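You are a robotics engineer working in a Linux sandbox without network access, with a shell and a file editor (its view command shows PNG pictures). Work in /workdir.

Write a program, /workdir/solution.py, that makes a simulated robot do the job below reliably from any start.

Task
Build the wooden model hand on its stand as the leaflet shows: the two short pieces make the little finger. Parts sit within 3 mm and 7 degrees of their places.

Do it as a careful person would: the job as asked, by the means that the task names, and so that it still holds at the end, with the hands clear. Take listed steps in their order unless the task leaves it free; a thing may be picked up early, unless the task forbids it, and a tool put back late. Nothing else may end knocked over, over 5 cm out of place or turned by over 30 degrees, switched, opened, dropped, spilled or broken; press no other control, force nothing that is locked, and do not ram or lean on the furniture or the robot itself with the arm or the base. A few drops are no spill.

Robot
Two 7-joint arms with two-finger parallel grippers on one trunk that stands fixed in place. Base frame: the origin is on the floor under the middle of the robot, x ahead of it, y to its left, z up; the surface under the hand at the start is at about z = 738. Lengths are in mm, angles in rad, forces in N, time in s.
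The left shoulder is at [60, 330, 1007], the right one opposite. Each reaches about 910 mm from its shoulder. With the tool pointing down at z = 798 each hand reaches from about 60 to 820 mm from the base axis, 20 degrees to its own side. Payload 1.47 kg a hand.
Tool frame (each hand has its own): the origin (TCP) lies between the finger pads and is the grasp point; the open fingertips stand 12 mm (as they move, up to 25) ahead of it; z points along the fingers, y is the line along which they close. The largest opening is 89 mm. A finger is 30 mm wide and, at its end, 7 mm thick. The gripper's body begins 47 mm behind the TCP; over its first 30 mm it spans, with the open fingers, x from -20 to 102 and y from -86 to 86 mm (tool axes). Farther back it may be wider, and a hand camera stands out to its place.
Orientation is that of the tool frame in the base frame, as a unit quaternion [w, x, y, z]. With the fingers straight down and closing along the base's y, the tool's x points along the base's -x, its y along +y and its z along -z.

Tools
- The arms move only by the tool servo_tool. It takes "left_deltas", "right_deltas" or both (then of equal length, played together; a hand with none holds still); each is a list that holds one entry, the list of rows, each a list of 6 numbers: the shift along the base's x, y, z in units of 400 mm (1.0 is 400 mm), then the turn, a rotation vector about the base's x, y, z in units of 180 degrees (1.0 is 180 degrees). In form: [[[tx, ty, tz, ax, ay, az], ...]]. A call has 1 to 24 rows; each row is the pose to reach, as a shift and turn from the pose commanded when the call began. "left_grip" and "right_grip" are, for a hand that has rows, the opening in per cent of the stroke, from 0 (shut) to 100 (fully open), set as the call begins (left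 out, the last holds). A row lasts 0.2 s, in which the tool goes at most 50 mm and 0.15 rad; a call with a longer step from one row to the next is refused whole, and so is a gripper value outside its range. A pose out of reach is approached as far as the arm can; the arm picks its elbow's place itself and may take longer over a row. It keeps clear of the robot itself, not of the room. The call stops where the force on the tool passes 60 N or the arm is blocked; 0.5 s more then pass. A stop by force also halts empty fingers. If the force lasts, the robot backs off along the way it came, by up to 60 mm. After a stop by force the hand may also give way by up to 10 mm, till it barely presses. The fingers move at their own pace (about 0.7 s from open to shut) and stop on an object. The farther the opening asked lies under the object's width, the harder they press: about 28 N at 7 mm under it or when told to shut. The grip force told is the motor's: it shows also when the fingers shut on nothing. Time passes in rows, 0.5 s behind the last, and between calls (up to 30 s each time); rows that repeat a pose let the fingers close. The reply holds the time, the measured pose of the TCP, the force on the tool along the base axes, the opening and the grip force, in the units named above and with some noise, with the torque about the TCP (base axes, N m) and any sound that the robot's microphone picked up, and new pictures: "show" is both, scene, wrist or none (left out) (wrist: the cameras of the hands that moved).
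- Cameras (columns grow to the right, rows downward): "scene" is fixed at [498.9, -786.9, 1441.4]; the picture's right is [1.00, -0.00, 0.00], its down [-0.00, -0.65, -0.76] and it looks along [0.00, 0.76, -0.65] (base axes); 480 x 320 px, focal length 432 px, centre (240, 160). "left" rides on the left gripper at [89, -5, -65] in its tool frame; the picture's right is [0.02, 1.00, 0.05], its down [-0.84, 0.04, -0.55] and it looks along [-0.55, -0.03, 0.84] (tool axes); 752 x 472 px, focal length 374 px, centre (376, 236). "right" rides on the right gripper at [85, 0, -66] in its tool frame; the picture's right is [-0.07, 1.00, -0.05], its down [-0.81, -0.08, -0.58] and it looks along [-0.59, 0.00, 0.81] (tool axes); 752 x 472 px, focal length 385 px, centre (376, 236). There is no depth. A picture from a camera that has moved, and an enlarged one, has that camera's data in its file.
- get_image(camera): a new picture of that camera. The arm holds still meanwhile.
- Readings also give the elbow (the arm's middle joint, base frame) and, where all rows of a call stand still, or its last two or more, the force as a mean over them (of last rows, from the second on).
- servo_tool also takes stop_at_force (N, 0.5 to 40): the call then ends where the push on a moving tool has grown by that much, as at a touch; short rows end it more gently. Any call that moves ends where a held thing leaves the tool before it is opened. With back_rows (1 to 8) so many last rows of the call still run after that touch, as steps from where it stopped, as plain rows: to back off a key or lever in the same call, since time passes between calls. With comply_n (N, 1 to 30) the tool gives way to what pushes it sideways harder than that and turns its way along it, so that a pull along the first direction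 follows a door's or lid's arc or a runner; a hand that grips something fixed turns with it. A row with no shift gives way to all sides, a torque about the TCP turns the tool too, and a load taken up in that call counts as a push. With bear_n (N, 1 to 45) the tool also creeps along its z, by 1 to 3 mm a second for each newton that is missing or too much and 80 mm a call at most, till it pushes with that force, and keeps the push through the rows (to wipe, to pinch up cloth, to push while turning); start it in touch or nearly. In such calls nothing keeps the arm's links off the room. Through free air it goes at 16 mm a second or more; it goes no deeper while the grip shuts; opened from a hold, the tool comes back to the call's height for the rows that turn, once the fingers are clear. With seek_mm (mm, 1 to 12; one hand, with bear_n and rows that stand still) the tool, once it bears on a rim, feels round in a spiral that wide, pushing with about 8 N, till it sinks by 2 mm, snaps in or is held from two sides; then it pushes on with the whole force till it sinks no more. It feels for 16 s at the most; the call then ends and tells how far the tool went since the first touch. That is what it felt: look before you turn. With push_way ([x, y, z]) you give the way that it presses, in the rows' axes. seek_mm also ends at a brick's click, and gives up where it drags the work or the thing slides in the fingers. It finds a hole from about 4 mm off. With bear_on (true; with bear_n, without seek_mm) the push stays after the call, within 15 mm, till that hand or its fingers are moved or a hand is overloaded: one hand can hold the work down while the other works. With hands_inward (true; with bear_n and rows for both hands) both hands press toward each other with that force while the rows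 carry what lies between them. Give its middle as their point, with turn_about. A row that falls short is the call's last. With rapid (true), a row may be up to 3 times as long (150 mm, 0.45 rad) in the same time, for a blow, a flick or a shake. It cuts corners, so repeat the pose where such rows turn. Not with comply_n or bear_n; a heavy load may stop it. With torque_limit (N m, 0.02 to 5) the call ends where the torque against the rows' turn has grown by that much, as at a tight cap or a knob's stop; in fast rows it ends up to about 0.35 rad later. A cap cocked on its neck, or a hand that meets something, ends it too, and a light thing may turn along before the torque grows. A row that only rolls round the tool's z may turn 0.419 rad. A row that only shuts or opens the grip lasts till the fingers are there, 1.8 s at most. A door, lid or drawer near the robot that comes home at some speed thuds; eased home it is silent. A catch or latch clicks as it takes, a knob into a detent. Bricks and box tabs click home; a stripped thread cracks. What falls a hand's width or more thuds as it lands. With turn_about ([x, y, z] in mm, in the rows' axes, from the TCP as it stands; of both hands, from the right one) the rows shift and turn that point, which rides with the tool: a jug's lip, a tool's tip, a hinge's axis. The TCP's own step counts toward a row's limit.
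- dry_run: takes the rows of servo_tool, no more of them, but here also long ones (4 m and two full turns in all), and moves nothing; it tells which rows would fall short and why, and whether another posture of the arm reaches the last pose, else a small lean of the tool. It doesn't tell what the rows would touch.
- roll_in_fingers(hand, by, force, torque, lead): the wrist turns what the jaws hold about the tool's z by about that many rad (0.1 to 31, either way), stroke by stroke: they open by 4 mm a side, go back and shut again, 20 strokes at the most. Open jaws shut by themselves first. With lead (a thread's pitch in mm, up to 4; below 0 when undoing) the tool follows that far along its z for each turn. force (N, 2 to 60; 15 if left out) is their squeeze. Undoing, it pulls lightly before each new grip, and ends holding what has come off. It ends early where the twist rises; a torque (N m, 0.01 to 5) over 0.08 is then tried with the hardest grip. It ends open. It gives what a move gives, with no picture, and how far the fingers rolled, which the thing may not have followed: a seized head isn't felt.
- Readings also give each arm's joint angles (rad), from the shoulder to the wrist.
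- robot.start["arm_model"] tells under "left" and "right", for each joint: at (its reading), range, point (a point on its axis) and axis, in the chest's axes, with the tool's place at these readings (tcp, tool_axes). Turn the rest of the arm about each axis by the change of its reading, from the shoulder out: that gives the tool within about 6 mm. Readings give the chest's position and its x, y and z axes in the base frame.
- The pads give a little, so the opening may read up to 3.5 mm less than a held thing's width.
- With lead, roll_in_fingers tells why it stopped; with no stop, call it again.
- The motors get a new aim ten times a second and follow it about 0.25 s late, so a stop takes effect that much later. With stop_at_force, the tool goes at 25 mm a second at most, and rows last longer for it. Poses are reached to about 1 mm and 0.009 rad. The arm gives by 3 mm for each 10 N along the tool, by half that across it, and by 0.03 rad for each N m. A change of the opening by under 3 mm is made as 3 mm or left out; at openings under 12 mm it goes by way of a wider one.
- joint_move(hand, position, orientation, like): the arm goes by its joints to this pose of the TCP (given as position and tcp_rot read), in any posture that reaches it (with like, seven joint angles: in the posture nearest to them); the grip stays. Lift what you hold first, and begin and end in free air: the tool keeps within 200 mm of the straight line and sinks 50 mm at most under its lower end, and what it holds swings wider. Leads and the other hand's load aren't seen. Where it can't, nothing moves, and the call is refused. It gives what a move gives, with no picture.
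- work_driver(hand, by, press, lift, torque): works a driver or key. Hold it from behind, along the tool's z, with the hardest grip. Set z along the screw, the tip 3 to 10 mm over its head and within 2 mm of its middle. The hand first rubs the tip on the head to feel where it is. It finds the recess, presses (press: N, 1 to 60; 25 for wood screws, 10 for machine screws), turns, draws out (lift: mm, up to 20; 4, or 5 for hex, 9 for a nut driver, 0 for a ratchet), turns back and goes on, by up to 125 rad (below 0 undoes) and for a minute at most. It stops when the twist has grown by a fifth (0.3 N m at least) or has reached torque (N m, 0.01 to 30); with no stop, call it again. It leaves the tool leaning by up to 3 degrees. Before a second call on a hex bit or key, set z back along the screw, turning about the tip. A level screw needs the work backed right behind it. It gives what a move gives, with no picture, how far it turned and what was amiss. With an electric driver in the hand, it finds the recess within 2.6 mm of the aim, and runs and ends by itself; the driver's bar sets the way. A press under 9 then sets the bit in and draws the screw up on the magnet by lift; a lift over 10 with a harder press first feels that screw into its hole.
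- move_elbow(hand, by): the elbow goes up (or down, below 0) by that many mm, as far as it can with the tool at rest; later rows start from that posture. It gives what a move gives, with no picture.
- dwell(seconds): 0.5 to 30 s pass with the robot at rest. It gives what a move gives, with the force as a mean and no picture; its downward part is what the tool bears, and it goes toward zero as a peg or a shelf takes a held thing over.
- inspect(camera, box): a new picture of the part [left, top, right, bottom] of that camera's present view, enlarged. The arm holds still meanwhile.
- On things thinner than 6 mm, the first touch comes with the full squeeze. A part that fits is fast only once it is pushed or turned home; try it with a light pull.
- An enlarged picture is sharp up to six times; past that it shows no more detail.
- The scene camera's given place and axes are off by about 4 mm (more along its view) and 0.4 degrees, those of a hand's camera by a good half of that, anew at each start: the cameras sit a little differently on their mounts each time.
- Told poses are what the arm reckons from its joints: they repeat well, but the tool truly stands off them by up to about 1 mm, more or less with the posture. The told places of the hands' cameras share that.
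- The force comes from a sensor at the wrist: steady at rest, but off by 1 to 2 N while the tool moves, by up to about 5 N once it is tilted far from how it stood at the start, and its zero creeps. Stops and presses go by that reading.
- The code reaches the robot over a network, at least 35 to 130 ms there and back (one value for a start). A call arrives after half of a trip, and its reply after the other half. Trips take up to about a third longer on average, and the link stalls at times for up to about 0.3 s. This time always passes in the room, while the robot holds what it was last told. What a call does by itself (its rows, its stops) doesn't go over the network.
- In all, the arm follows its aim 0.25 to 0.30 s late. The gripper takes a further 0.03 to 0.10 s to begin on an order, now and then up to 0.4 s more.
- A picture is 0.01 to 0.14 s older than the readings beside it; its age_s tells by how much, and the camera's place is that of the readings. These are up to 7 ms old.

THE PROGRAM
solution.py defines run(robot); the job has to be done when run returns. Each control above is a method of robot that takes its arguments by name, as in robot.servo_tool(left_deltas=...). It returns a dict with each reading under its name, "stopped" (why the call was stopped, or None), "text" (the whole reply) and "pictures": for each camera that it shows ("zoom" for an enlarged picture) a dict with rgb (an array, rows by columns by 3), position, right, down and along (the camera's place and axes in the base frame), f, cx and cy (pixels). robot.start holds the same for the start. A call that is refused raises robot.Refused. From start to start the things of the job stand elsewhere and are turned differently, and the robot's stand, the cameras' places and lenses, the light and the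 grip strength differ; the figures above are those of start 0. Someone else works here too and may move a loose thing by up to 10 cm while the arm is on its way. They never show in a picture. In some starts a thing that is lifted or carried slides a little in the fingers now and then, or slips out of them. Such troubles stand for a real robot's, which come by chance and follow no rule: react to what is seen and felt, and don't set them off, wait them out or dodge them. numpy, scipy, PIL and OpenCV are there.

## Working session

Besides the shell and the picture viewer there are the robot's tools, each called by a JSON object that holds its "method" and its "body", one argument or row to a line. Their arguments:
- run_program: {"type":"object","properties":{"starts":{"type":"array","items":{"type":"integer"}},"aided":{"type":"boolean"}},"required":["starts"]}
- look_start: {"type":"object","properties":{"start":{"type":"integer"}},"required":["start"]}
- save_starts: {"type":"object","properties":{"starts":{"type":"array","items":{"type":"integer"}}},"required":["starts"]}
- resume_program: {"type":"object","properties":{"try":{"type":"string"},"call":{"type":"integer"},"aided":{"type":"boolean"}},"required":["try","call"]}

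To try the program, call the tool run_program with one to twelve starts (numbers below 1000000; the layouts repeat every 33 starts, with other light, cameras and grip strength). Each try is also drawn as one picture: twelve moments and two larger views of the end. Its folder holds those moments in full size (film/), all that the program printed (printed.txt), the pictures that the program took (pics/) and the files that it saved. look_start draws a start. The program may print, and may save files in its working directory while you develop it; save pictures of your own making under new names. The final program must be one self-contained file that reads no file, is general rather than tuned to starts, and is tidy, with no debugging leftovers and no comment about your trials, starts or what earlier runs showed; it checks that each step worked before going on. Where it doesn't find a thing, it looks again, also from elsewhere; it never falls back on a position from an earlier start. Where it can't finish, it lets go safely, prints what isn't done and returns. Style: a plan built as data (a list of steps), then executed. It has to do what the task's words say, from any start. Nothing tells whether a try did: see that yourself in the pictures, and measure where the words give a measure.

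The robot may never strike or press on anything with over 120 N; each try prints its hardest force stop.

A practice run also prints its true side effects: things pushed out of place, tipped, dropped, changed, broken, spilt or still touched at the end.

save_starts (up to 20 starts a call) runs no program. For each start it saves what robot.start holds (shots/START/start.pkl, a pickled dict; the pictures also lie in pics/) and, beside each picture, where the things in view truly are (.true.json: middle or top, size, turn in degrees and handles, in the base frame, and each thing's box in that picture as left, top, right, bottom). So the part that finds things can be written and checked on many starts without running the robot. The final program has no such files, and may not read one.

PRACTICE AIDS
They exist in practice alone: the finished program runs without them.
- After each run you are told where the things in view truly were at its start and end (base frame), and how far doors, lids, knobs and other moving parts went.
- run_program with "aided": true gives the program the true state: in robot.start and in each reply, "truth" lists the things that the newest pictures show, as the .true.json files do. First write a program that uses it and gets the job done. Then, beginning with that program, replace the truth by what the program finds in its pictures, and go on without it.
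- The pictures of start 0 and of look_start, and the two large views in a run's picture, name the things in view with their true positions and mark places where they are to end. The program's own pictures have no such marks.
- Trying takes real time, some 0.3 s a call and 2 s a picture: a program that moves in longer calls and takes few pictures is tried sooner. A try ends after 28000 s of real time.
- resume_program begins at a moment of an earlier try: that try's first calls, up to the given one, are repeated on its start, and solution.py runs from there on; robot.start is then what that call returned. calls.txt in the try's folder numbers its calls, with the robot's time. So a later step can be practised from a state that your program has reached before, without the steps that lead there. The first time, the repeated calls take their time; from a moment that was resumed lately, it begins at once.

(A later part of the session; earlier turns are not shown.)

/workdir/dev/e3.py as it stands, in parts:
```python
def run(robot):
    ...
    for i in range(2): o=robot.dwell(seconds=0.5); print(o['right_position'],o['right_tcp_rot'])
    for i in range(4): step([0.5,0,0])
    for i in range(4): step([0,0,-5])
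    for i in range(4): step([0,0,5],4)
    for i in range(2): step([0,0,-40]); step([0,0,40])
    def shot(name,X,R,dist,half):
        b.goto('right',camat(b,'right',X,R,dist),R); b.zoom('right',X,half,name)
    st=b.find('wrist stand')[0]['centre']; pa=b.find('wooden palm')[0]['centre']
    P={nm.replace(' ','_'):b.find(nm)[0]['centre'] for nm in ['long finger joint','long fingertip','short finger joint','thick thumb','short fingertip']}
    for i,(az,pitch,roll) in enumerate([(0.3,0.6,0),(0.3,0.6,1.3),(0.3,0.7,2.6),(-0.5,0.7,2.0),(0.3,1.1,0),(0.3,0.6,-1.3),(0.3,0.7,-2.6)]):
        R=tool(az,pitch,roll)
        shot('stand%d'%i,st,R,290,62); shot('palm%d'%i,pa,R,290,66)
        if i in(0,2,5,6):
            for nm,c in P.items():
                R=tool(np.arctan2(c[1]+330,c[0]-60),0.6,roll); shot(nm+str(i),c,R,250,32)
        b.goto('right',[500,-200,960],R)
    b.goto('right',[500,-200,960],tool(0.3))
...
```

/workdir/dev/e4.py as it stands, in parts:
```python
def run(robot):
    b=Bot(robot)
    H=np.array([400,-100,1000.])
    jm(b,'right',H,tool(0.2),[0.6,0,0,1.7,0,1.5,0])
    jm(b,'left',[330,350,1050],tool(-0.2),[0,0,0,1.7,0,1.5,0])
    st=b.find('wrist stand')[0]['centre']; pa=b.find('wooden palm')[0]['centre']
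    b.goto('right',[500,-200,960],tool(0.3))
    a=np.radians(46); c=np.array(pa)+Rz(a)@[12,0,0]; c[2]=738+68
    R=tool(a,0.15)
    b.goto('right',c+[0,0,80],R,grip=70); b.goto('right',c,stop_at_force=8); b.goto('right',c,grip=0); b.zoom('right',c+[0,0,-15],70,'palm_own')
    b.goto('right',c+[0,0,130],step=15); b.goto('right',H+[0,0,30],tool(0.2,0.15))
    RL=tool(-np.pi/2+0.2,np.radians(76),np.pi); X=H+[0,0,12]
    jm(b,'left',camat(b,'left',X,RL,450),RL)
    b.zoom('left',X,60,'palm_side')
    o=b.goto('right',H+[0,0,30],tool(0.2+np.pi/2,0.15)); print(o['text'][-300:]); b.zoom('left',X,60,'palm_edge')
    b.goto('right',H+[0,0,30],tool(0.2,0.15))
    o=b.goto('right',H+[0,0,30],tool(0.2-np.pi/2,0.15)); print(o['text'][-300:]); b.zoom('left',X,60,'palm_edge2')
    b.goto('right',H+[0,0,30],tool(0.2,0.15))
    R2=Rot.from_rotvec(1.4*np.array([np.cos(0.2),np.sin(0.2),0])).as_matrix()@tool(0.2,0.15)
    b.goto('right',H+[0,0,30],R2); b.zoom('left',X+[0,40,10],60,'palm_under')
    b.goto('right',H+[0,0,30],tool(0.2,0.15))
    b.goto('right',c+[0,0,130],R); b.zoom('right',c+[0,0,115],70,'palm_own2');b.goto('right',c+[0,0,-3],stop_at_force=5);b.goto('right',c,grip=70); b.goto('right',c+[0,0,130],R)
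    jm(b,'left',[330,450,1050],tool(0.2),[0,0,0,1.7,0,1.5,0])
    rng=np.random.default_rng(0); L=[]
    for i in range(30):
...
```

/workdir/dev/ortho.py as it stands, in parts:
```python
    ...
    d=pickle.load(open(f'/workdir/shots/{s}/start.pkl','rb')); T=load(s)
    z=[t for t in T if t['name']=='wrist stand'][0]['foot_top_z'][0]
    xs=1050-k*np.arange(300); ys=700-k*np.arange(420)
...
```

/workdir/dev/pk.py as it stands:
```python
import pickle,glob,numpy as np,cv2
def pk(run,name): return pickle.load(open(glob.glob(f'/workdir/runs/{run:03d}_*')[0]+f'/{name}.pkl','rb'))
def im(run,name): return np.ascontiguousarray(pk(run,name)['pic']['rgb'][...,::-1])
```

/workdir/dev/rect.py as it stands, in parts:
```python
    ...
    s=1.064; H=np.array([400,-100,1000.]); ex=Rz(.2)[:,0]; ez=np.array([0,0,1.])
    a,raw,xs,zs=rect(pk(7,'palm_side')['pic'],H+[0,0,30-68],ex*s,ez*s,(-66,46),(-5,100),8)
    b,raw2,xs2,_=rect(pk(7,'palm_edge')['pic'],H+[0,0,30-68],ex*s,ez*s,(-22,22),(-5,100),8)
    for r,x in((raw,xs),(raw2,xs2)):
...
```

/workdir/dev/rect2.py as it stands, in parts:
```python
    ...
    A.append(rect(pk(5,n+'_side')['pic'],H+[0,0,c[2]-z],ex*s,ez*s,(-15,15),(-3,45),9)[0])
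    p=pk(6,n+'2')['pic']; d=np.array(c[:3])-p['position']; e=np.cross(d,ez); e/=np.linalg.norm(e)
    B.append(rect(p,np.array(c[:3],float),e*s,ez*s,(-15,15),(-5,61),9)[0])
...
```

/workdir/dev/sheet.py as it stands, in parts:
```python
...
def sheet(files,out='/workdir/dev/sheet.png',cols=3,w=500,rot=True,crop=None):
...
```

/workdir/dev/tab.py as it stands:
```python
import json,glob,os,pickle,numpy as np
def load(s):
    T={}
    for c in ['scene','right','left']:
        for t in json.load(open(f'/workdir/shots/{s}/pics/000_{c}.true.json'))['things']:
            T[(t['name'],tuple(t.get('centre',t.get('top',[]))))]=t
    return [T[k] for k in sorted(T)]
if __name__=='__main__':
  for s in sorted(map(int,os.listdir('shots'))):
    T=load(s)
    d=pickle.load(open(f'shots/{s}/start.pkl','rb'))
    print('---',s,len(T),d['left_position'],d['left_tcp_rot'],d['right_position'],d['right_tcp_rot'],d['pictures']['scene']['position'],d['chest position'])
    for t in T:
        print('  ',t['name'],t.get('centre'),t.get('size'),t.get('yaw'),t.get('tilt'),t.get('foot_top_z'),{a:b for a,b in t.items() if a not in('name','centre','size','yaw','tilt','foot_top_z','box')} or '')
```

View /workdir/dev/sheet.png

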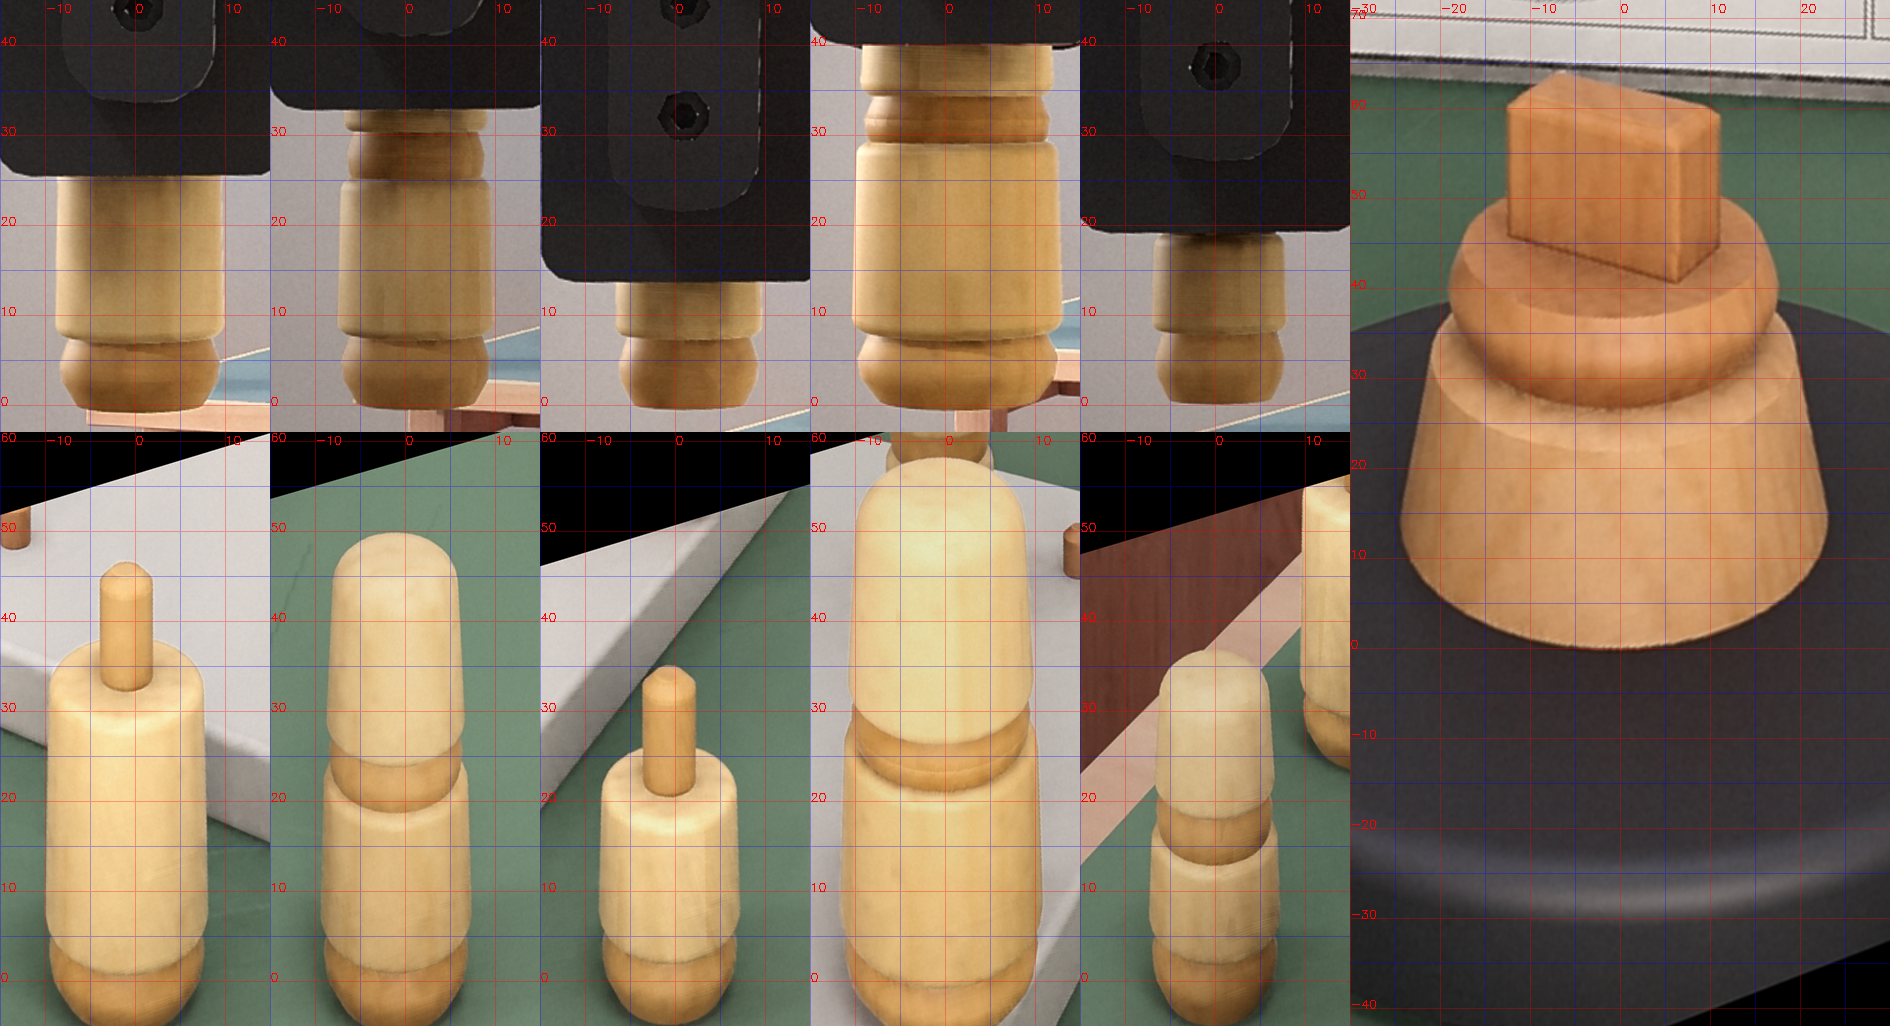

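```bash
mkdir -p /workdir/src; cd /workdir/src; cat > a_geometry.py <<'E'
"""Builds the wooden model hand on its stand.

The parts are found by fitting their outlines to pictures from several sides.
Grasps and paths are searched with a model of the arms and of what stands on
the table. Lengths are in mm, angles in rad; a pose is a 4 x 4 matrix.
"""
import itertools
from collections import namedtuple

import cv2
import numpy as np
from scipy import ndimage
from scipy.spatial import cKDTree
from scipy.spatial.transform import Rotation

# ---------------------------------------------------------------- geometry

X, Y, Z = np.eye(3)


def unit(v):
    return v / np.maximum(np.linalg.norm(v, axis=-1, keepdims=True), 1e-9)


def shift(v):
    pose = np.eye(4)
    pose[:3, 3] = v
    return pose


def turn(rotvec):
    pose = np.eye(4)
    pose[:3, :3] = cv2.Rodrigues(np.array(rotvec, float))[0]
    return pose


def inverse(pose):
    return np.linalg.inv(pose)


def carry(pose, points):
    return np.asarray(points, float) @ pose[:3, :3].T + pose[:3, 3]


def nudged(pose, move, rotvec=(0, 0, 0), about=None):
    """The pose turned about a point (its origin by default) and moved, in base axes."""
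    about = pose[:3, 3] if about is None else about
    return shift(about + move) @ turn(rotvec) @ shift(-about) @ pose


def between(a, b):
    """The shift and the rotation vector that lead from pose a to pose b."""
    return b[:3, 3] - a[:3, 3], Rotation.from_matrix(b[:3, :3] @ a[:3, :3].T).as_rotvec()


def angle(u, v):
    return float(np.arccos(np.clip(unit(u) @ unit(v), -1, 1)))


def heading(v):
    return float(np.arctan2(v[1], v[0]))


def corners(low, high):
    return np.array(list(itertools.product(*zip(low, high))), float)


E
cat > b_shapes.py <<'E'
# ------------------------------------------------------ shapes of the parts
# Every part is a union of convex solids, at the kit's nominal size, with its
# origin in the middle of its underside. The true size is measured as a factor.

Solid = namedtuple("Solid", "points look")


def loft(sections, power=2.0, count=40):
    """Points of oval sections, each given as (half width, half depth, height)."""
    a = np.linspace(0, 2 * np.pi, count, endpoint=False)
    c, s = (np.sign(v) * np.abs(v) ** (2 / power) for v in (np.cos(a), np.sin(a)))
    return np.vstack([np.c_[w * c, d * s, np.full(count, z)] for w, d, z in sections])


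def turned(profile, place=np.eye(4), look="wood"):
    return Solid(carry(place, loft([(r, r, z) for r, z in profile])), look)


def peg(place):
    return turned([(2.90, 0), (2.90, 9.50), (1.60, 11)], place, "peg")


def ball(r):
    return turned([(r - 2.70, 0), (r - 1.00, 2), (r - 0.35, 4.2), (r - 1.60, 8)])


def joint(r, length):
    body = [(r - 0.80, 8), (r, 9.2), (0.930 * r, length - 1.70), (0.780 * r, length)]
    return [ball(r), turned(body), peg(shift(length * Z))]


def fingertip(r, waist, length):
    lower = [(r - 0.80, 8), (r, 9.2), (0.955 * r, waist - 1), (0.870 * r, waist)]
    ring = [(0.880 * r, waist), (0.885 * r, waist + 2), (0.830 * r, waist + 5)]
    upper = [(0.850 * r, waist + 5), (0.910 * r, waist + 6), (0.820 * r, length - 4.80),
             (0.660 * r, length - 1.60), (0.350 * r, length)]
    return [ball(r), turned(lower), turned(ring), turned(upper)]


SEATS = {
    "wrist": shift([0, 0, 46]),
    "thumb": shift([-52.00, 0.00, 38.00]) @ turn(-np.radians(35.00) * Y + np.radians(0.00) * X),
    "index": shift([-33.00, 0.00, 80.00]),
    "middle": shift([-11.00, 0.00, 84.00]),
    "ring": shift([11.00, 0.00, 80.00]),
    "little": shift([33.00, 0.00, 74.00]),
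}
FINGERS = ("index", "middle", "ring", "little")


def palm():
    body = [(22.50, 13.00, 0), (24.50, 14.80, 2), (33.50, 16.40, 18), (40.00, 15.80, 36),
            (43.50, 13.80, 60), (43.00, 12.00, 70), (40.50, 9.50, 73.00)]
    solids = [Solid(loft(body, 2.80), "wood")]
    root = [(6.50, -30.00), (11.80, -18.00), (12.70, -1.50), (11.50, 0)]
    solids += [turned(root, SEATS["thumb"]), peg(SEATS["thumb"])]
    for finger in FINGERS:
        knuckle = [(9.70, -12), (9.70, -1.80), (8.30, 0)]
        solids += [turned(knuckle, SEATS[finger]), peg(SEATS[finger])]
    return solids


def stand():
    tenon = np.vstack([corners([-1, -1, 46], [1, 1, 60.80]) * [11.50, 5.60, 1],
                       corners([-1, -1, 46], [1, 1, 62.00]) * [10.30, 4.40, 1]])
    return [turned([(54.00, 0), (55, 1.50), (55, 11.50), (52.00, 14)], look="dark"),
            turned([(23.50, 14.00), (20.00, 33.00), (17.00, 35.00)]),
            turned([(16.00, 35), (18.00, 40), (17.30, 43), (15.00, 46.00)]),
            Solid(tenon, "wood")]


SHAPES = {
    "stand": stand(),
    "palm": palm(),
    "thumb": fingertip(11.50, 29.50, 56.00),
    "long joint": joint(9.25, 36.00),
    "short joint": joint(8.00, 24.00),
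    "long tip": fingertip(8.50, 25.50, 49.00),
    "short tip": fingertip(7.40, 19.00, 36.00),
}


class Part:
    """A part of the kit, where it is believed to be."""

    def __init__(self, kind, pose):
        self.kind = kind
        self.pose = pose
        self.support = 0.0


# ----------------------------------------------------- shape of the gripper

def finger_reach(opening):
    """How far the fingertips stand ahead of the TCP."""
    return np.sqrt(55.0 ** 2 - (opening / 2 - 8.7) ** 2) - 30.0


def finger_boxes(opening):
    """Pads, ribs and links of both fingers as (low, high) corners in the tool frame."""
    y, tip = opening / 2, finger_reach(opening)
    one = np.array([
        [[-15.5, y, tip - 40], [15.5, y + 7, tip]],
        [[-8, y + 2, tip - 50], [8, y + 14, tip - 9]],
        [[-15, min(y + 4, 20), -50], [15, y + 17, tip - 40]],
        [[-7, y + 14, -50], [7, y + 30, tip - 45]],
    ])
    other = one.copy()
    other[:, :, 1] = -one[:, ::-1, 1]
    return np.stack([one, other], 1).reshape(-1, 2, 3)


E
cat > c_vision.py <<'E'
# ------------------------------------------------------------------ vision

class Optics:
    """What the pictures have taught: the kit's size and how each camera really sits."""

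    def __init__(self):
        self.scale = 1.0
        self.trim = {name: np.zeros(6) for name in ("left", "right", "scene")}


class View:
    """One picture, with its colour maps and a mask of what hides the table."""

    def __init__(self, picture, camera, optics):
        self.camera, self.optics = camera, optics
        self.told = shift(picture["position"])
        self.told[:3, :3] = np.array([picture[k] for k in ("right", "down", "along")]).T
        self.f = picture["f"]
        self.middle = np.array([picture["cx"], picture["cy"]]) - 0.5
        self.rgb = picture["rgb"]
        r, g, b = cv2.split(cv2.GaussianBlur(np.float32(self.rgb), (0, 0), 0.9))
        total = r + g + b + 60
        self.warmth = (1.3 * r - 0.3 * g - b) / total
        self.redness = (r - g) / total
        self.light = (r + g + b) / 3
        self.hidden = np.zeros(r.shape, np.uint8)
        self.slack = np.zeros(3)

    @property
    def pose(self):
        trim = self.optics.trim[self.camera]
        return shift(self.slack) @ self.told @ shift(trim[:3]) @ turn(trim[3:])

    def project(self, points):
        """Pixels and depths of points given in the base frame."""
        pose = self.pose
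        local = (points - pose[:3, 3]) @ pose[:3, :3]
        depth = np.maximum(local[..., 2], 1.0)
        return self.middle + self.f * local[..., :2] / depth[..., None], depth

    def read(self, image, pixels, outside=0, smooth=False):
        """The image's values at these pixels."""
        return ndimage.map_coordinates(image, [pixels[..., 1], pixels[..., 0]],
                                       order=int(smooth), cval=outside)

    def paint(self, mask, points, margin=0.0):
        """Fills the outline of a convex solid, widened by a margin in mm."""
        pixels, depth = self.project(points)
        if depth.min() > 1:
            hull = cv2.convexHull(np.int32(np.clip(np.round(pixels), -20000, 20000)))
            cv2.fillConvexPoly(mask, hull, 1)
            if margin:
                width = int(min(2 * margin * self.f / depth.mean(), 200)) + 1
                cv2.polylines(mask, [hull], True, 1, width)

    def solids(self, part):
        return [Solid(carry(part.pose, s.points * self.optics.scale), s.look)
                for s in SHAPES[part.kind]]

    def cover(self, parts, margin=0.0):
        """The mask of what these parts cover."""
        mask = np.zeros_like(self.hidden)
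        for part in parts:
            for solid in self.solids(part):
                if solid.look != "dark":
                    self.paint(mask, solid.points, margin)
        return mask

    def rim(self, points):
        """Points along a convex solid's outline, and the outward normals in the picture."""
        pixels, depth = self.project(points)
        order = cv2.convexHull(np.float32(pixels), returnPoints=False)[:, 0]
        order = np.r_[order, order[0]]
        sides = np.diff(pixels[order], axis=0)
        ends = np.r_[0, np.cumsum(np.linalg.norm(sides, axis=1) + 1e-9)]
        step = max(2.0, self.f / depth.mean(), ends[-1] / 150)
        at = np.arange(step / 2, ends[-1], step)
        side = np.searchsorted(ends, at) - 1
        share = ((at - ends[side]) / (ends[side + 1] - ends[side]))[:, None]
        found = points[order[side]] * (1 - share) + points[order[side + 1]] * share
        return found, unit(sides[side][:, ::-1] * [1, -1])

    def edges(self, part, others, reach):
        """Seeks the picture's edges within reach (mm) of the part's visible outline.

        Returns the outline points, the normals of the planes through them and the
        camera, how far out along those the edges lie (NaN: none), and mm per pixel.
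        """
        own = self.cover([part])
        solids = self.solids(part)
        rims = [self.rim(solid.points) for solid in solids]
        points, normals = (np.vstack(column) for column in zip(*rims))
        looks = np.concatenate([[s.look] * len(rim[0]) for s, rim in zip(solids, rims)])
        pixels, depth = self.project(points)
        beyond = pixels + 2.5 * normals
        blocked = self.hidden | others
        clear = (self.read(blocked, beyond, 1) | self.read(blocked, pixels - normals, 1)) == 0
        clear &= (self.read(own, beyond) == 0) | (looks == "peg")
        points, normals, pixels, looks = (a[clear] for a in (points, normals, pixels, looks))
        grain = depth[clear] / self.f
        if not len(points):
            return points, points, grain, grain
        span = int(np.clip(reach / grain.mean(), 2, 120)) + 1
        steps = np.arange(-span - 2, span + 3)
        line = pixels[:, None] + steps[:, None] * normals[:, None]
        dark = (looks == "dark")[:, None]
        values = np.where(dark, self.read(self.redness, line, np.nan, True),
                          self.read(self.warmth, line, np.nan, True))
        values[self.read(self.hidden, line) > 0] = np.nan
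        drop = np.nan_to_num(values[:, 1:-3] - values[:, 3:-1]
                             + 0.5 * (values[:, :-4] - values[:, 4:]))
        middle, before, after = drop[:, 1:-1], drop[:, :-2], drop[:, 2:]
        peak = (middle >= before) & (middle > after) & (middle > 0.045)
        peak &= dark | (values[:, 1:-5] > 0.05)
        merit = peak * np.minimum(middle, 0.25) * np.exp(-(steps[3:-3] / span) ** 2)
        best = (np.arange(len(points)), merit.argmax(1))
        bend = np.minimum(before[best] - 2 * middle[best] + after[best], -1e-9)
        offset = steps[3:-3][best[1]] + 0.5 * (before[best] - after[best]) / bend
        offset[merit[best] <= 0] = np.nan
        planes = np.c_[normals, -np.sum(normals * (pixels - self.middle), 1) / self.f]
        length = np.linalg.norm(planes, axis=1)
        return points, unit(planes) @ self.pose[:3, :3].T, offset * grain / length, grain


UPRIGHT = np.array([20, 20, 1.0, 1e-4, 1e-4, 0.5])
TRIM_SPREAD = {"left": [2.0] * 3 + [0.004] * 3, "right": [2.0] * 3 + [0.004] * 3,
               "scene": [5.0] * 3 + [0.008] * 3}


def middle_of(part, scale):
    top = max(solid.points[:, 2].max() for solid in SHAPES[part.kind])
    return carry(part.pose, Z * top * scale / 2)


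def fit(parts, views, spread=UPRIGHT, reaches=(6, 4, 2.5, 1.5, 1), around=(), calibrate=False):
    """Moves the parts till their outlines lie on the pictures' edges.

    spread tells how far a part may shift and turn (base axes). With calibrate,
    the kit's size and the cameras' seats are fitted too. Each part's support
    becomes the share of its outline that was found.
    """
    optics = views[0].optics
    cameras = list(optics.trim)
    size = 6 * len(parts)
    trims = size + 1
    slacks = trims + 6 * len(cameras)
    loose = 1.0 if calibrate else 1e-4
    spreads = np.concatenate([np.broadcast_to(spread, (len(parts), 6)).ravel(), [0.05 * loose],
                              *(loose * np.array(TRIM_SPREAD[c]) for c in cameras),
                              np.full(3 * len(views), 0.25)])
    gone = np.zeros(len(spreads))
    if calibrate:
        gone[trims:slacks] = np.concatenate([optics.trim[c] for c in cameras])
    for view in views:
        view.slack = np.zeros(3)
    fixed = [view.cover([p for p in around if p not in parts], 0.7) for view in views]
    for reach in reaches:
        normal = np.diag(spreads ** -2.0)
        pull = -gone / spreads ** 2
        tally = np.zeros((len(parts), 2))
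        pivots = [middle_of(part, optics.scale) for part in parts]
        for v, view in enumerate(views):
            eye, axes = view.pose[:3, 3], view.pose[:3, :3]
            covers = [view.cover([part]) for part in parts]
            layers = sum(covers)
            for p, part in enumerate(parts):
                others = fixed[v] | (layers > covers[p])
                points, planes, gap, grain = view.edges(part, others, reach)
                tally[p] += np.sum(np.abs(gap) < 0.4 + 0.8 * grain), len(gap)
                seen = np.isfinite(gap)
                points, planes, gap, grain = (a[seen] for a in (points, planes, gap, grain))
                weight = (0.3 + grain) ** -2.0 / (1 + (gap / (0.35 * reach + 0.5 * grain)) ** 2) ** 2
                slope = np.c_[planes, np.cross(points - pivots[p], planes),
                              np.sum(planes * (points - part.pose[:3, 3]), 1),
                              -planes @ axes, -np.cross(points - eye, planes) @ axes, -planes]
                first = trims + 6 * cameras.index(view.camera)
                at = np.r_[6 * p:6 * p + 6, size, first:first + 6, slacks + 3 * v:slacks + 3 * v + 3]
                normal[np.ix_(at, at)] += slope.T @ (slope * weight[:, None])
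                pull[at] += slope.T @ (weight * gap)
        change = np.linalg.solve(normal, pull)
        gone += change
        for p, part in enumerate(parts):
            part.pose = nudged(part.pose, *change[6 * p:6 * p + 6].reshape(2, 3), pivots[p])
            part.support = tally[p, 0] / (tally[p, 1] + 5)
        optics.scale *= 1 + change[size]
        for camera, step in zip(cameras, change[trims:slacks].reshape(-1, 6)):
            optics.trim[camera] += step
        for view, step in zip(views, change[slacks:].reshape(-1, 3)):
            view.slack = view.slack + step


E
cd ../dev; cat > lib.py <<'E'
import glob,sys,time
sys.path.insert(0,'/workdir/dev')
for f in sorted(glob.glob('/workdir/src/[a-y]_*.py')): exec(compile(open(f).read(),f,'exec'))
from pk import *; from sheet import sheet; from tab import load
np.set_printoptions(precision=2,suppress=True,linewidth=170)
KIND={'wrist stand':'stand','wooden palm':'palm','thick thumb':'thumb','long finger joint':'long joint','short finger joint':'short joint','long fingertip':'long tip','short fingertip':'short tip'}
def true_part(t):
    P=shift([*t['centre'][:2],t['foot_top_z'][0]])@turn(Z*np.radians(t['yaw']))
    if 'palm' in t['name']: P=P@shift(X*7.9*t['size'][2]/95)
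    return Part(KIND[t['name']],P)
def overlay(v,parts,around=(),k=1):
    o=cv2.resize(np.ascontiguousarray(v.rgb[...,::-1]),None,fx=k,fy=k,interpolation=cv2.INTER_CUBIC)
    for p in parts:
        pts,pl,gap,gr=v.edges(p,v.cover([q for q in list(parts)+list(around) if q is not p]),1.5)
        for (x,y),g,r in zip(v.project(pts)[0],gap,gr):
            cv2.circle(o,(int(((x+.5)*k-.5)*16),int(((y+.5)*k-.5)*16)),14,(255,60,0) if abs(g)<0.4+0.8*r else (0,0,255),-1,cv2.LINE_AA,4)
    return o
E
cat > cal.py <<'E'
from lib import *
import lib,re
from scipy.optimize import least_squares
op=Optics(); op.scale=1.064
T=load(0); P={}
for n,xy in dict(stand=641,palm=710,long_finger_joint=393,long_fingertip=478,short_finger_joint=466,thick_thumb=536,short_fingertip=431).items():
    P[n]=true_part([t for t in T if t['centre'][0]==xy][0])
V=[];names=[]
for n in P:
    for i in range(7):
        try: d=pk(6,n+str(i))
        except FileNotFoundError: continue
        V.append(View(d['pic'],'right',op)); names.append(n+str(i))
parts=list(P.values()); sp=np.array([20,20,3,1e-4,1e-4,.5])
t=time.time(); fit(parts,V,sp,calibrate=True); print(time.time()-t)
H=np.array([400,-100,962.]); extra=[]
for n,a in(('palm_side',.2),('palm_edge',.2+np.pi/2),('palm_edge2',.2-np.pi/2)):
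    extra.append((Part('palm',shift(H)@turn(Z*a)@shift(-4*X)),View(pk(7,n)['pic'],'left',op)))
src=open('/workdir/src/b_shapes.py').read(); end=src.index('class Part'); head=src[:end]
ms=list(re.finditer(r'\d+\.\d\d+',head)); x0=np.array([float(m.group()) for m in ms]); sig=np.array([.05 if len(m.group().split('.')[1])==3 else .5 for m in ms])
it=iter(range(999)); code=compile(re.sub(r'\d+\.\d\d+',lambda m:'Q[%d]'%next(it),head),'x','exec')
def build(x):
    g=dict(vars(lib),Q=x); exec(code,g); return g['SHAPES']
x=x0.copy()
for rnd in range(6):
    obs=[]
    for p,v in extra: fit([p],[v],np.array([3,3,3,.03,.03,.03]))
    for p,v,oth in [(p,v,parts) for p in parts for v in V]+[(p,v,[]) for p,v in extra]:
        pts,pl,gap,gr=v.edges(p,v.cover([q for q in oth if q is not p]),1.5); ok=np.isfinite(gap)&(gr<.45)
        if ok.sum()==0: continue
        loc=carry(inverse(p.pose),pts[ok])/op.scale; m=pl[ok]@p.pose[:3,:3]; h=np.sum(loc*m,1)
        sid=np.argmin([np.abs((m@s.points.T).max(1)-h) for s in SHAPES[p.kind]],0)
        obs.append((p.kind,sid,m,h+gap[ok]/op.scale))
    G={}
    for k,sid,m,h in obs:
        for i in set(sid): G.setdefault((k,i),[]).append(np.c_[m,h][sid==i])
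    G={k:np.vstack(v) for k,v in G.items()}
    def res(x):
        S=build(x); return np.r_[np.concatenate([(g[:,:3]@S[k][i].points.T).max(1)-g[:,3] for (k,i),g in G.items()]),.25*(x-x0)/sig]
    for _ in range(2):
        r=res(x); J=np.array([(res(x+e*sig*.1)-res(x-e*sig*.1))/(.2*(e@sig)) for e in np.eye(len(x))]).T
        w=1/(1+(r/.3)**2); w[-len(x):]=1; x=x-np.linalg.solve(J.T@(J*w[:,None]),J.T@(w*r))
    SHAPES.update(build(x)); fit(parts,V,sp,(1.5,1),calibrate=True)
    print(rnd,np.median(np.abs(res(x))),op.scale,op.trim['right']*[1,1,1,57,57,57])
it=iter(x); new=re.sub(r'\d+\.\d\d+',lambda m:'%.*f'%(len(m.group().split('.')[1]),next(it)),head)
print('\n'.join(b for a,b in zip(head.split('\n'),new.split('\n')) if a!=b)); open('shapes_fit.py','w').write(new+src[end:])
for n,p in P.items(): print(n,p.pose[:3,3],np.degrees(heading(p.pose[:3,0])).round(1),round(p.support,2))
print({n:v.slack.round(1).tolist() for n,v in zip(names,V)})
sheet([overlay(V[i],parts) for i in (1,2,4,7,8,9,15,19,27)],cols=3,w=560,crop=(96,0,656,472))
E
time python3 cal.py
```

```text
1.6800601482391357
0 0.1425946444193933 1.0686970110685172 [-0.95  2.08 -5.43  0.2   0.11  0.01]
1 0.11765631981047164 1.0678728146800394 [-0.88  1.65 -5.53  0.11  0.09  0.06]
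2 0.09103641130583284 1.067335882339151 [-0.8   1.5  -5.59  0.08  0.07  0.1 ]
3 0.0831082739929867 1.0669492046900744 [-0.77  1.43 -5.65  0.06  0.06  0.12]
4 0.08143470242036965 1.0665876448029077 [-0.77  1.38 -5.68  0.06  0.05  0.13]
5 0.07859880018437337 1.0662335691537121 [-0.77  1.34 -5.69  0.05  0.05  0.13]
    return turned([(2.94, 0), (2.88, 10.41), (2.55, 11)], place, "peg")
    return turned([(r - 2.34, 0), (r - 1.08, 2), (r - 0.44, 4.2), (r - 1.21, 8)])
    body = [(r - 0.31, 8), (r, 9.2), (0.943 * r, length - 1.06), (0.813 * r, length)]
    lower = [(r - 0.28, 8), (r, 9.2), (0.933 * r, waist - 1), (0.870 * r, waist)]
    ring = [(0.898 * r, waist), (0.874 * r, waist + 2), (0.825 * r, waist + 5)]
    upper = [(0.895 * r, waist + 5), (0.918 * r, waist + 6), (0.814 * r, length - 3.53),
             (0.695 * r, length - 1.51), (0.371 * r, length)]
    "thumb": shift([-50.17, -0.05, 37.19]) @ turn(-np.radians(35.14) * Y + np.radians(0.14) * X),
    "index": shift([-33.18, -0.01, 79.06]),
    "middle": shift([-11.13, -0.09, 83.99]),
    "ring": shift([10.83, -0.03, 79.92]),
    "little": shift([32.32, -0.02, 73.99]),
    body = [(21.42, 11.62, 0), (23.37, 14.59, 2), (32.54, 16.64, 18), (39.50, 16.06, 36),
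            (43.77, 13.46, 60), (42.50, 11.69, 70), (40.48, 9.32, 72.39)]
    solids = [Solid(loft(body, 3.35), "wood")]
    root = [(7.03, -30.12), (12.55, -18.14), (11.76, -1.68), (10.63, 0)]
        knuckle = [(10.17, -12), (9.49, -1.01), (7.95, 0)]
    tenon = np.vstack([corners([-1, -1, 46], [1, 1, 59.72]) * [11.13, 5.06, 1],
                       corners([-1, -1, 46], [1, 1, 60.69]) * [9.82, 3.87, 1]])
    return [turned([(54.16, 0), (55, 1.54), (55, 10.72), (53.31, 14)], look="dark"),
            turned([(24.31, 14.46), (20.69, 33.35), (17.00, 35.00)]),
            turned([(16.00, 35), (18.93, 40), (17.99, 43), (17.22, 44.76)]),
    "thumb": fingertip(11.48, 28.50, 55.86),
    "long joint": joint(9.25, 35.16),
    "short joint": joint(8.09, 23.53),
    "long tip": fingertip(8.64, 24.68, 49.56),
    "short tip": fingertip(7.57, 18.74, 37.38),
stand [ 640.37 -176.07  739.66] 91.7 0.93
palm [ 714.61 -262.82  737.41] 45.7 0.95
long_finger_joint [391.68 -69.69 738.48] -95.7 0.96
long_fingertip [ 476.85 -162.98  738.5 ] -4.0 0.99
short_finger_joint [ 464.83 -107.38  738.31] 132.0 0.98
thick_thumb [534.83 -39.6  751.82] 71.3 0.97
short_fingertip [430.74  65.34 737.83] -157.3 0.86
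{'stand0': [0.4, -0.1, 0.8], 'stand1': [0.1, 0.1, 0.1], 'stand2': [0.4, 0.1, 0.8], 'stand3': [-0.4, -0.1, -0.3], 'stand4': [-0.3, -0.7, -0.7], 'stand5': [0.1, -0.1, -0.1], 'stand6': [-0.2, 0.3, -0.4], 'palm0': [0.2, -0.2, 0.0], 'palm1': [0.2, 0.3, 0.4], 'palm2': [0.1, 0.6, 0.4], 'palm3': [-0.3, -0.4, -0.2], 'palm4': [0.2, -0.3, 0.0], 'palm5': [-0.3, 0.1, -0.3], 'palm6': [-0.4, 0.4, -0.6], 'long_finger_joint0': [0.1, 0.1, -0.0], 'long_finger_joint2': [0.1, 0.2, 0.3], 'long_finger_joint5': [-0.1, -0.4, -0.1], 'long_finger_joint6': [-0.2, 0.1, -0.2], 'long_fingertip0': [0.2, 0.0, 0.1], 'long_fingertip2': [0.3, 0.2, 0.6], 'long_fingertip5': [-0.1, -0.3, -0.1], 'long_fingertip6': [-0.3, 0.1, -0.4], 'short_finger_joint0': [0.3, -0.3, 0.1], 'short_finger_joint2': [0.0, 0.3, 0.1], 'short_finger_joint5': [-0.2, -0.3, -0.1], 'short_finger_joint6': [0.0, -0.0, -0.2], 'thick_thumb0': [0.2, 0.1, 0.1], 'thick_thumb2': [-0.1, 0.3, 0.4], 'thick_thumb5': [0.0, -0.3, -0.0], 'thick_thumb6': [-0.4, 0.2, -0.5], 'short_fingertip0': [0.4, 0.3, 0.1], 'short_fingertip2': [-0.1, 0.3, 0.3], 'short_fingertip5': [-0.0, -0.5, -0.1], 'short_fingertip6': [-0.3, -0.1, -0.3]}
real	0m16.949s
user	0m25.079s
sys	0m0.343s
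```

View /workdir/dev/sheet.png

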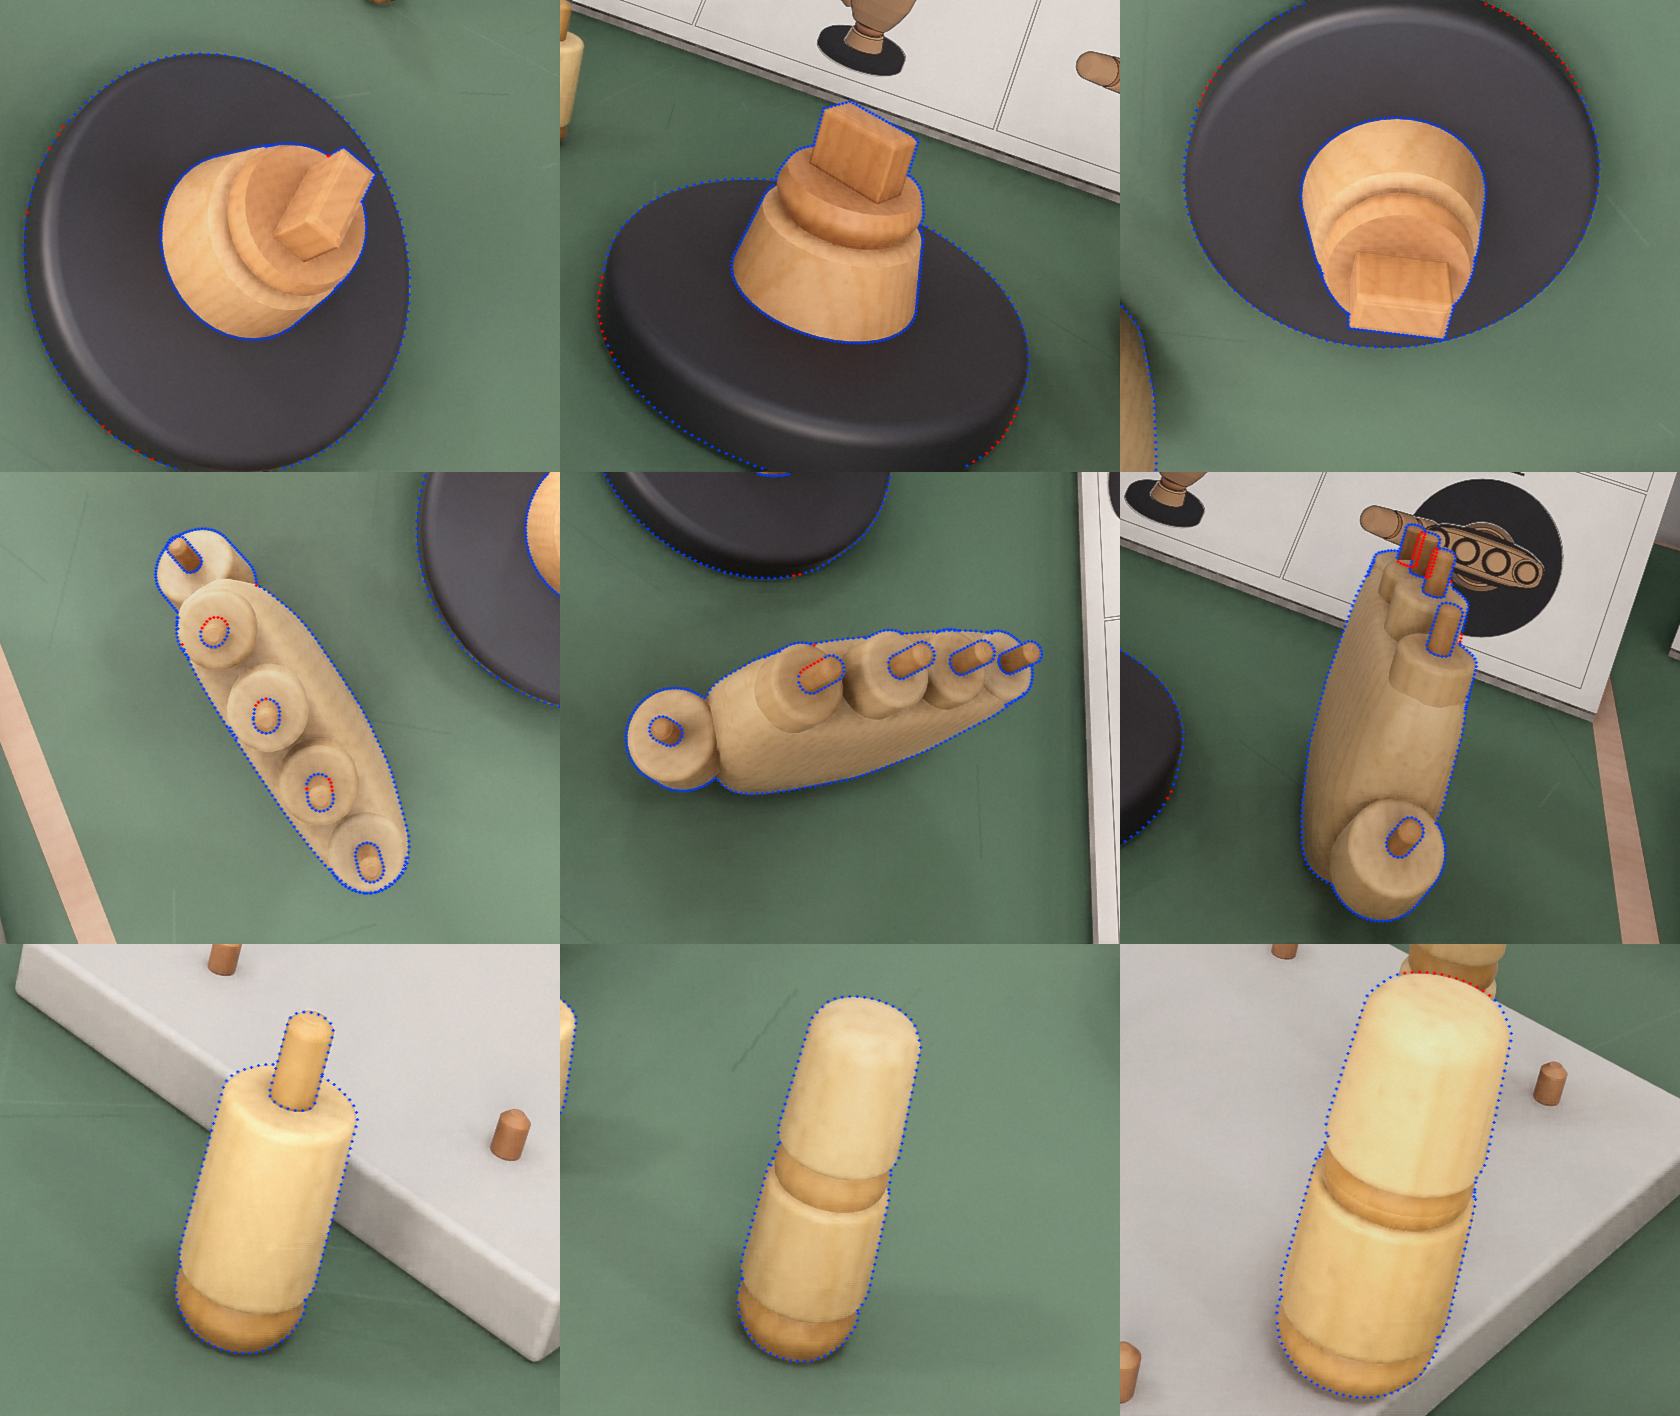

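```bash
cd /workdir/dev; python3 - <<'E'
from tab import load
import numpy as np
D={}
for s in range(33):
    T=load(s); b=[t for t in T if t['name']=='peg board']
    if not b: continue
    k=b[0]['size'][1]/210
    z=np.median([t['foot_top_z'][0] for t in T if 'finger' in t['name']])
    for t in T:
        if 'size' in t: D.setdefault(t['name'],[]).append(np.array(t['size'])/k)
        if 'finger' in t['name'] and t['foot_top_z'][0]>z+5: D.setdefault('on',[]).append([(t['foot_top_z'][0]-z)/k])
for n,v in D.items(): print(n,np.mean(v,0).round(2),np.std(v,0).round(2))
E
cp shapes_fit.py ../src/b_shapes.py
python3 - <<'E'
import re
f='/workdir/src/b_shapes.py'; s=open(f).read()
s=s.replace('[(2.94, 0), (2.88, 10.41), (2.55, 11)]','[(2.94, 0), (2.90, 9.80), (1.30, 11.20)]')
s=s.replace('[(54.16, 0), (55, 1.54), (55, 10.72), (53.31, 14)]','[(53.16, 0), (55, 2.54), (55, 12.72), (53.31, 16.00)]').replace('(24.31, 14.46), (20.69, 33.35), (17.00, 35.00)','(24.31, 16.00), (20.69, 35.00), (17.00, 37.00)').replace('(16.00, 35), (18.93, 40), (17.99, 43), (17.22, 44.76)','(16.00, 37), (18.93, 41.50), (17.99, 44.50), (17.22, 46.00)').replace('59.72','61.00').replace('60.69','62.00')
open(f,'w').write(s)
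f='/workdir/src/c_vision.py'; s=open(f).read(); s=s.replace('np.full(3 * len(views), 0.25)','np.full(3 * len(views), 0.4)'); open(f,'w').write(s)
f='cal.py'; s=open(f).read()
s=s.replace("V=[];names=[]","for n in P: P[n].pose[2,3]=750.3 if 'thumb' in n else 737.6\nV=[];names=[]").replace('[20,20,3,1e-4','[20,20,.01,1e-4').replace("range(6):\n    obs","range(12):\n    obs").replace("print({n:v.slack","({n:v.slack").replace("    print(rnd,","    if rnd%5==1: print(rnd,")
s=s.replace("src=open(","""for n,dz in dict(long_finger_joint=51,long_fingertip=58,short_finger_joint=39,thick_thumb=66,short_fingertip=44).items():
    v=View(pk(5,n+'_side')['pic'],'left',op); v.hidden=cv2.dilate(np.uint8(v.light<60),np.ones((9,9)))
    extra.append((Part(P[n].kind,shift([400,-100,1000-dz])),v))
src=open(""")
open(f,'w').write(s)
E
python3 cal.py
```

```text
long finger joint [18.36 18.36 46.72] [0.31 0.31 0.27]
long fingertip [17.02 17.02 48.66] [0.32 0.32 0.25]
on [11.92] [0.45]
peg board [109.37 210.    18.84] [0.26 0.   0.29]
short finger joint [15.8  15.8  34.79] [0.26 0.26 0.28]
short fingertip [14.8  14.8  35.79] [0.27 0.27 0.29]
thick thumb [22.89 22.89 55.75] [0.32 0.32 0.31]
wooden palm [101.79  32.89  94.57] [0.27 0.26 0.3 ]
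wrist stand [109.37 109.37  61.74] [0.26 0.26 0.29]
grooved post [ 24.26  24.26 156.66] [0.97 0.97 6.24]
peep sight [28.87 18.45 44.05] [1.99 1.24 2.1 ]
leaflet [417.84 191.65 263.75] [18.02  8.26 11.46]
post holder [ 57.37 180.31  21.51] [0.6  1.87 0.22]
1.6057212352752686
1 0.07391211076505755 1.0638472468426945 [-0.92  0.86 -4.81  0.05  0.09  0.06]
6 0.06765952102531259 1.0634832590888919 [-0.84  0.89 -4.98  0.05  0.07  0.1 ]
11 0.06703204651377348 1.0628290778822334 [-0.82  0.88 -5.02  0.05  0.06  0.11]
    return turned([(2.87, 0), (2.94, 10.52), (2.03, 11.65)], place, "peg")
    return turned([(r - 2.35, 0), (r - 1.07, 2), (r - 0.45, 4.2), (r - 1.21, 8)])
    body = [(r - 0.31, 8), (r, 9.2), (0.940 * r, length - 0.94), (0.834 * r, length)]
    lower = [(r - 0.27, 8), (r, 9.2), (0.945 * r, waist - 1), (0.870 * r, waist)]
    ring = [(0.910 * r, waist), (0.874 * r, waist + 2), (0.825 * r, waist + 5)]
    upper = [(0.884 * r, waist + 5), (0.921 * r, waist + 6), (0.818 * r, length - 3.34),
             (0.698 * r, length - 1.35), (0.371 * r, length)]
    "thumb": shift([-49.97, -0.09, 36.60]) @ turn(-np.radians(35.16) * Y + np.radians(0.26) * X),
    "index": shift([-33.00, -0.05, 78.54]),
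    "middle": shift([-10.93, -0.12, 83.55]),
    "ring": shift([11.09, -0.07, 79.43]),
    "little": shift([32.60, -0.05, 73.56]),
    body = [(21.13, 12.56, 0), (23.75, 14.85, 2), (32.67, 16.69, 18), (39.95, 15.99, 36),
            (43.71, 13.48, 60), (42.80, 11.57, 70), (40.49, 9.28, 71.89)]
    solids = [Solid(loft(body, 3.38), "wood")]
    root = [(7.08, -29.94), (12.57, -18.03), (11.80, -1.53), (10.74, 0)]
        knuckle = [(10.31, -12), (9.52, -0.90), (8.20, 0)]
    tenon = np.vstack([corners([-1, -1, 46], [1, 1, 61.42]) * [11.16, 5.08, 1],
                       corners([-1, -1, 46], [1, 1, 62.28]) * [9.82, 4.11, 1]])
    return [turned([(52.49, 0), (55, 2.55), (55, 12.78), (53.93, 15.10)], look="dark"),
            turned([(24.38, 16.09), (20.80, 34.89), (17.00, 37.00)]),
            turned([(16.00, 37), (18.96, 41.98), (18.22, 44.64), (17.40, 46.26)]),
    "thumb": fingertip(11.52, 28.29, 56.06),
    "long joint": joint(9.31, 35.12),
    "short joint": joint(8.15, 23.38),
    "long tip": fingertip(8.64, 24.80, 49.75),
    "short tip": fingertip(7.57, 18.47, 37.35),
stand [ 640.7  -176.04  737.62] 91.6 0.93
palm [ 714.76 -262.8   737.57] 45.7 0.95
long_finger_joint [392.15 -69.46 737.61] -96.0 0.96
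long_fingertip [ 477.21 -162.82  737.6 ] -3.8 0.99
short_finger_joint [ 465.17 -107.22  737.59] 130.1 0.98
thick_thumb [535.8  -39.07 750.31] 70.8 0.97
short_fingertip [430.86  65.52 737.6 ] -151.8 0.87
```

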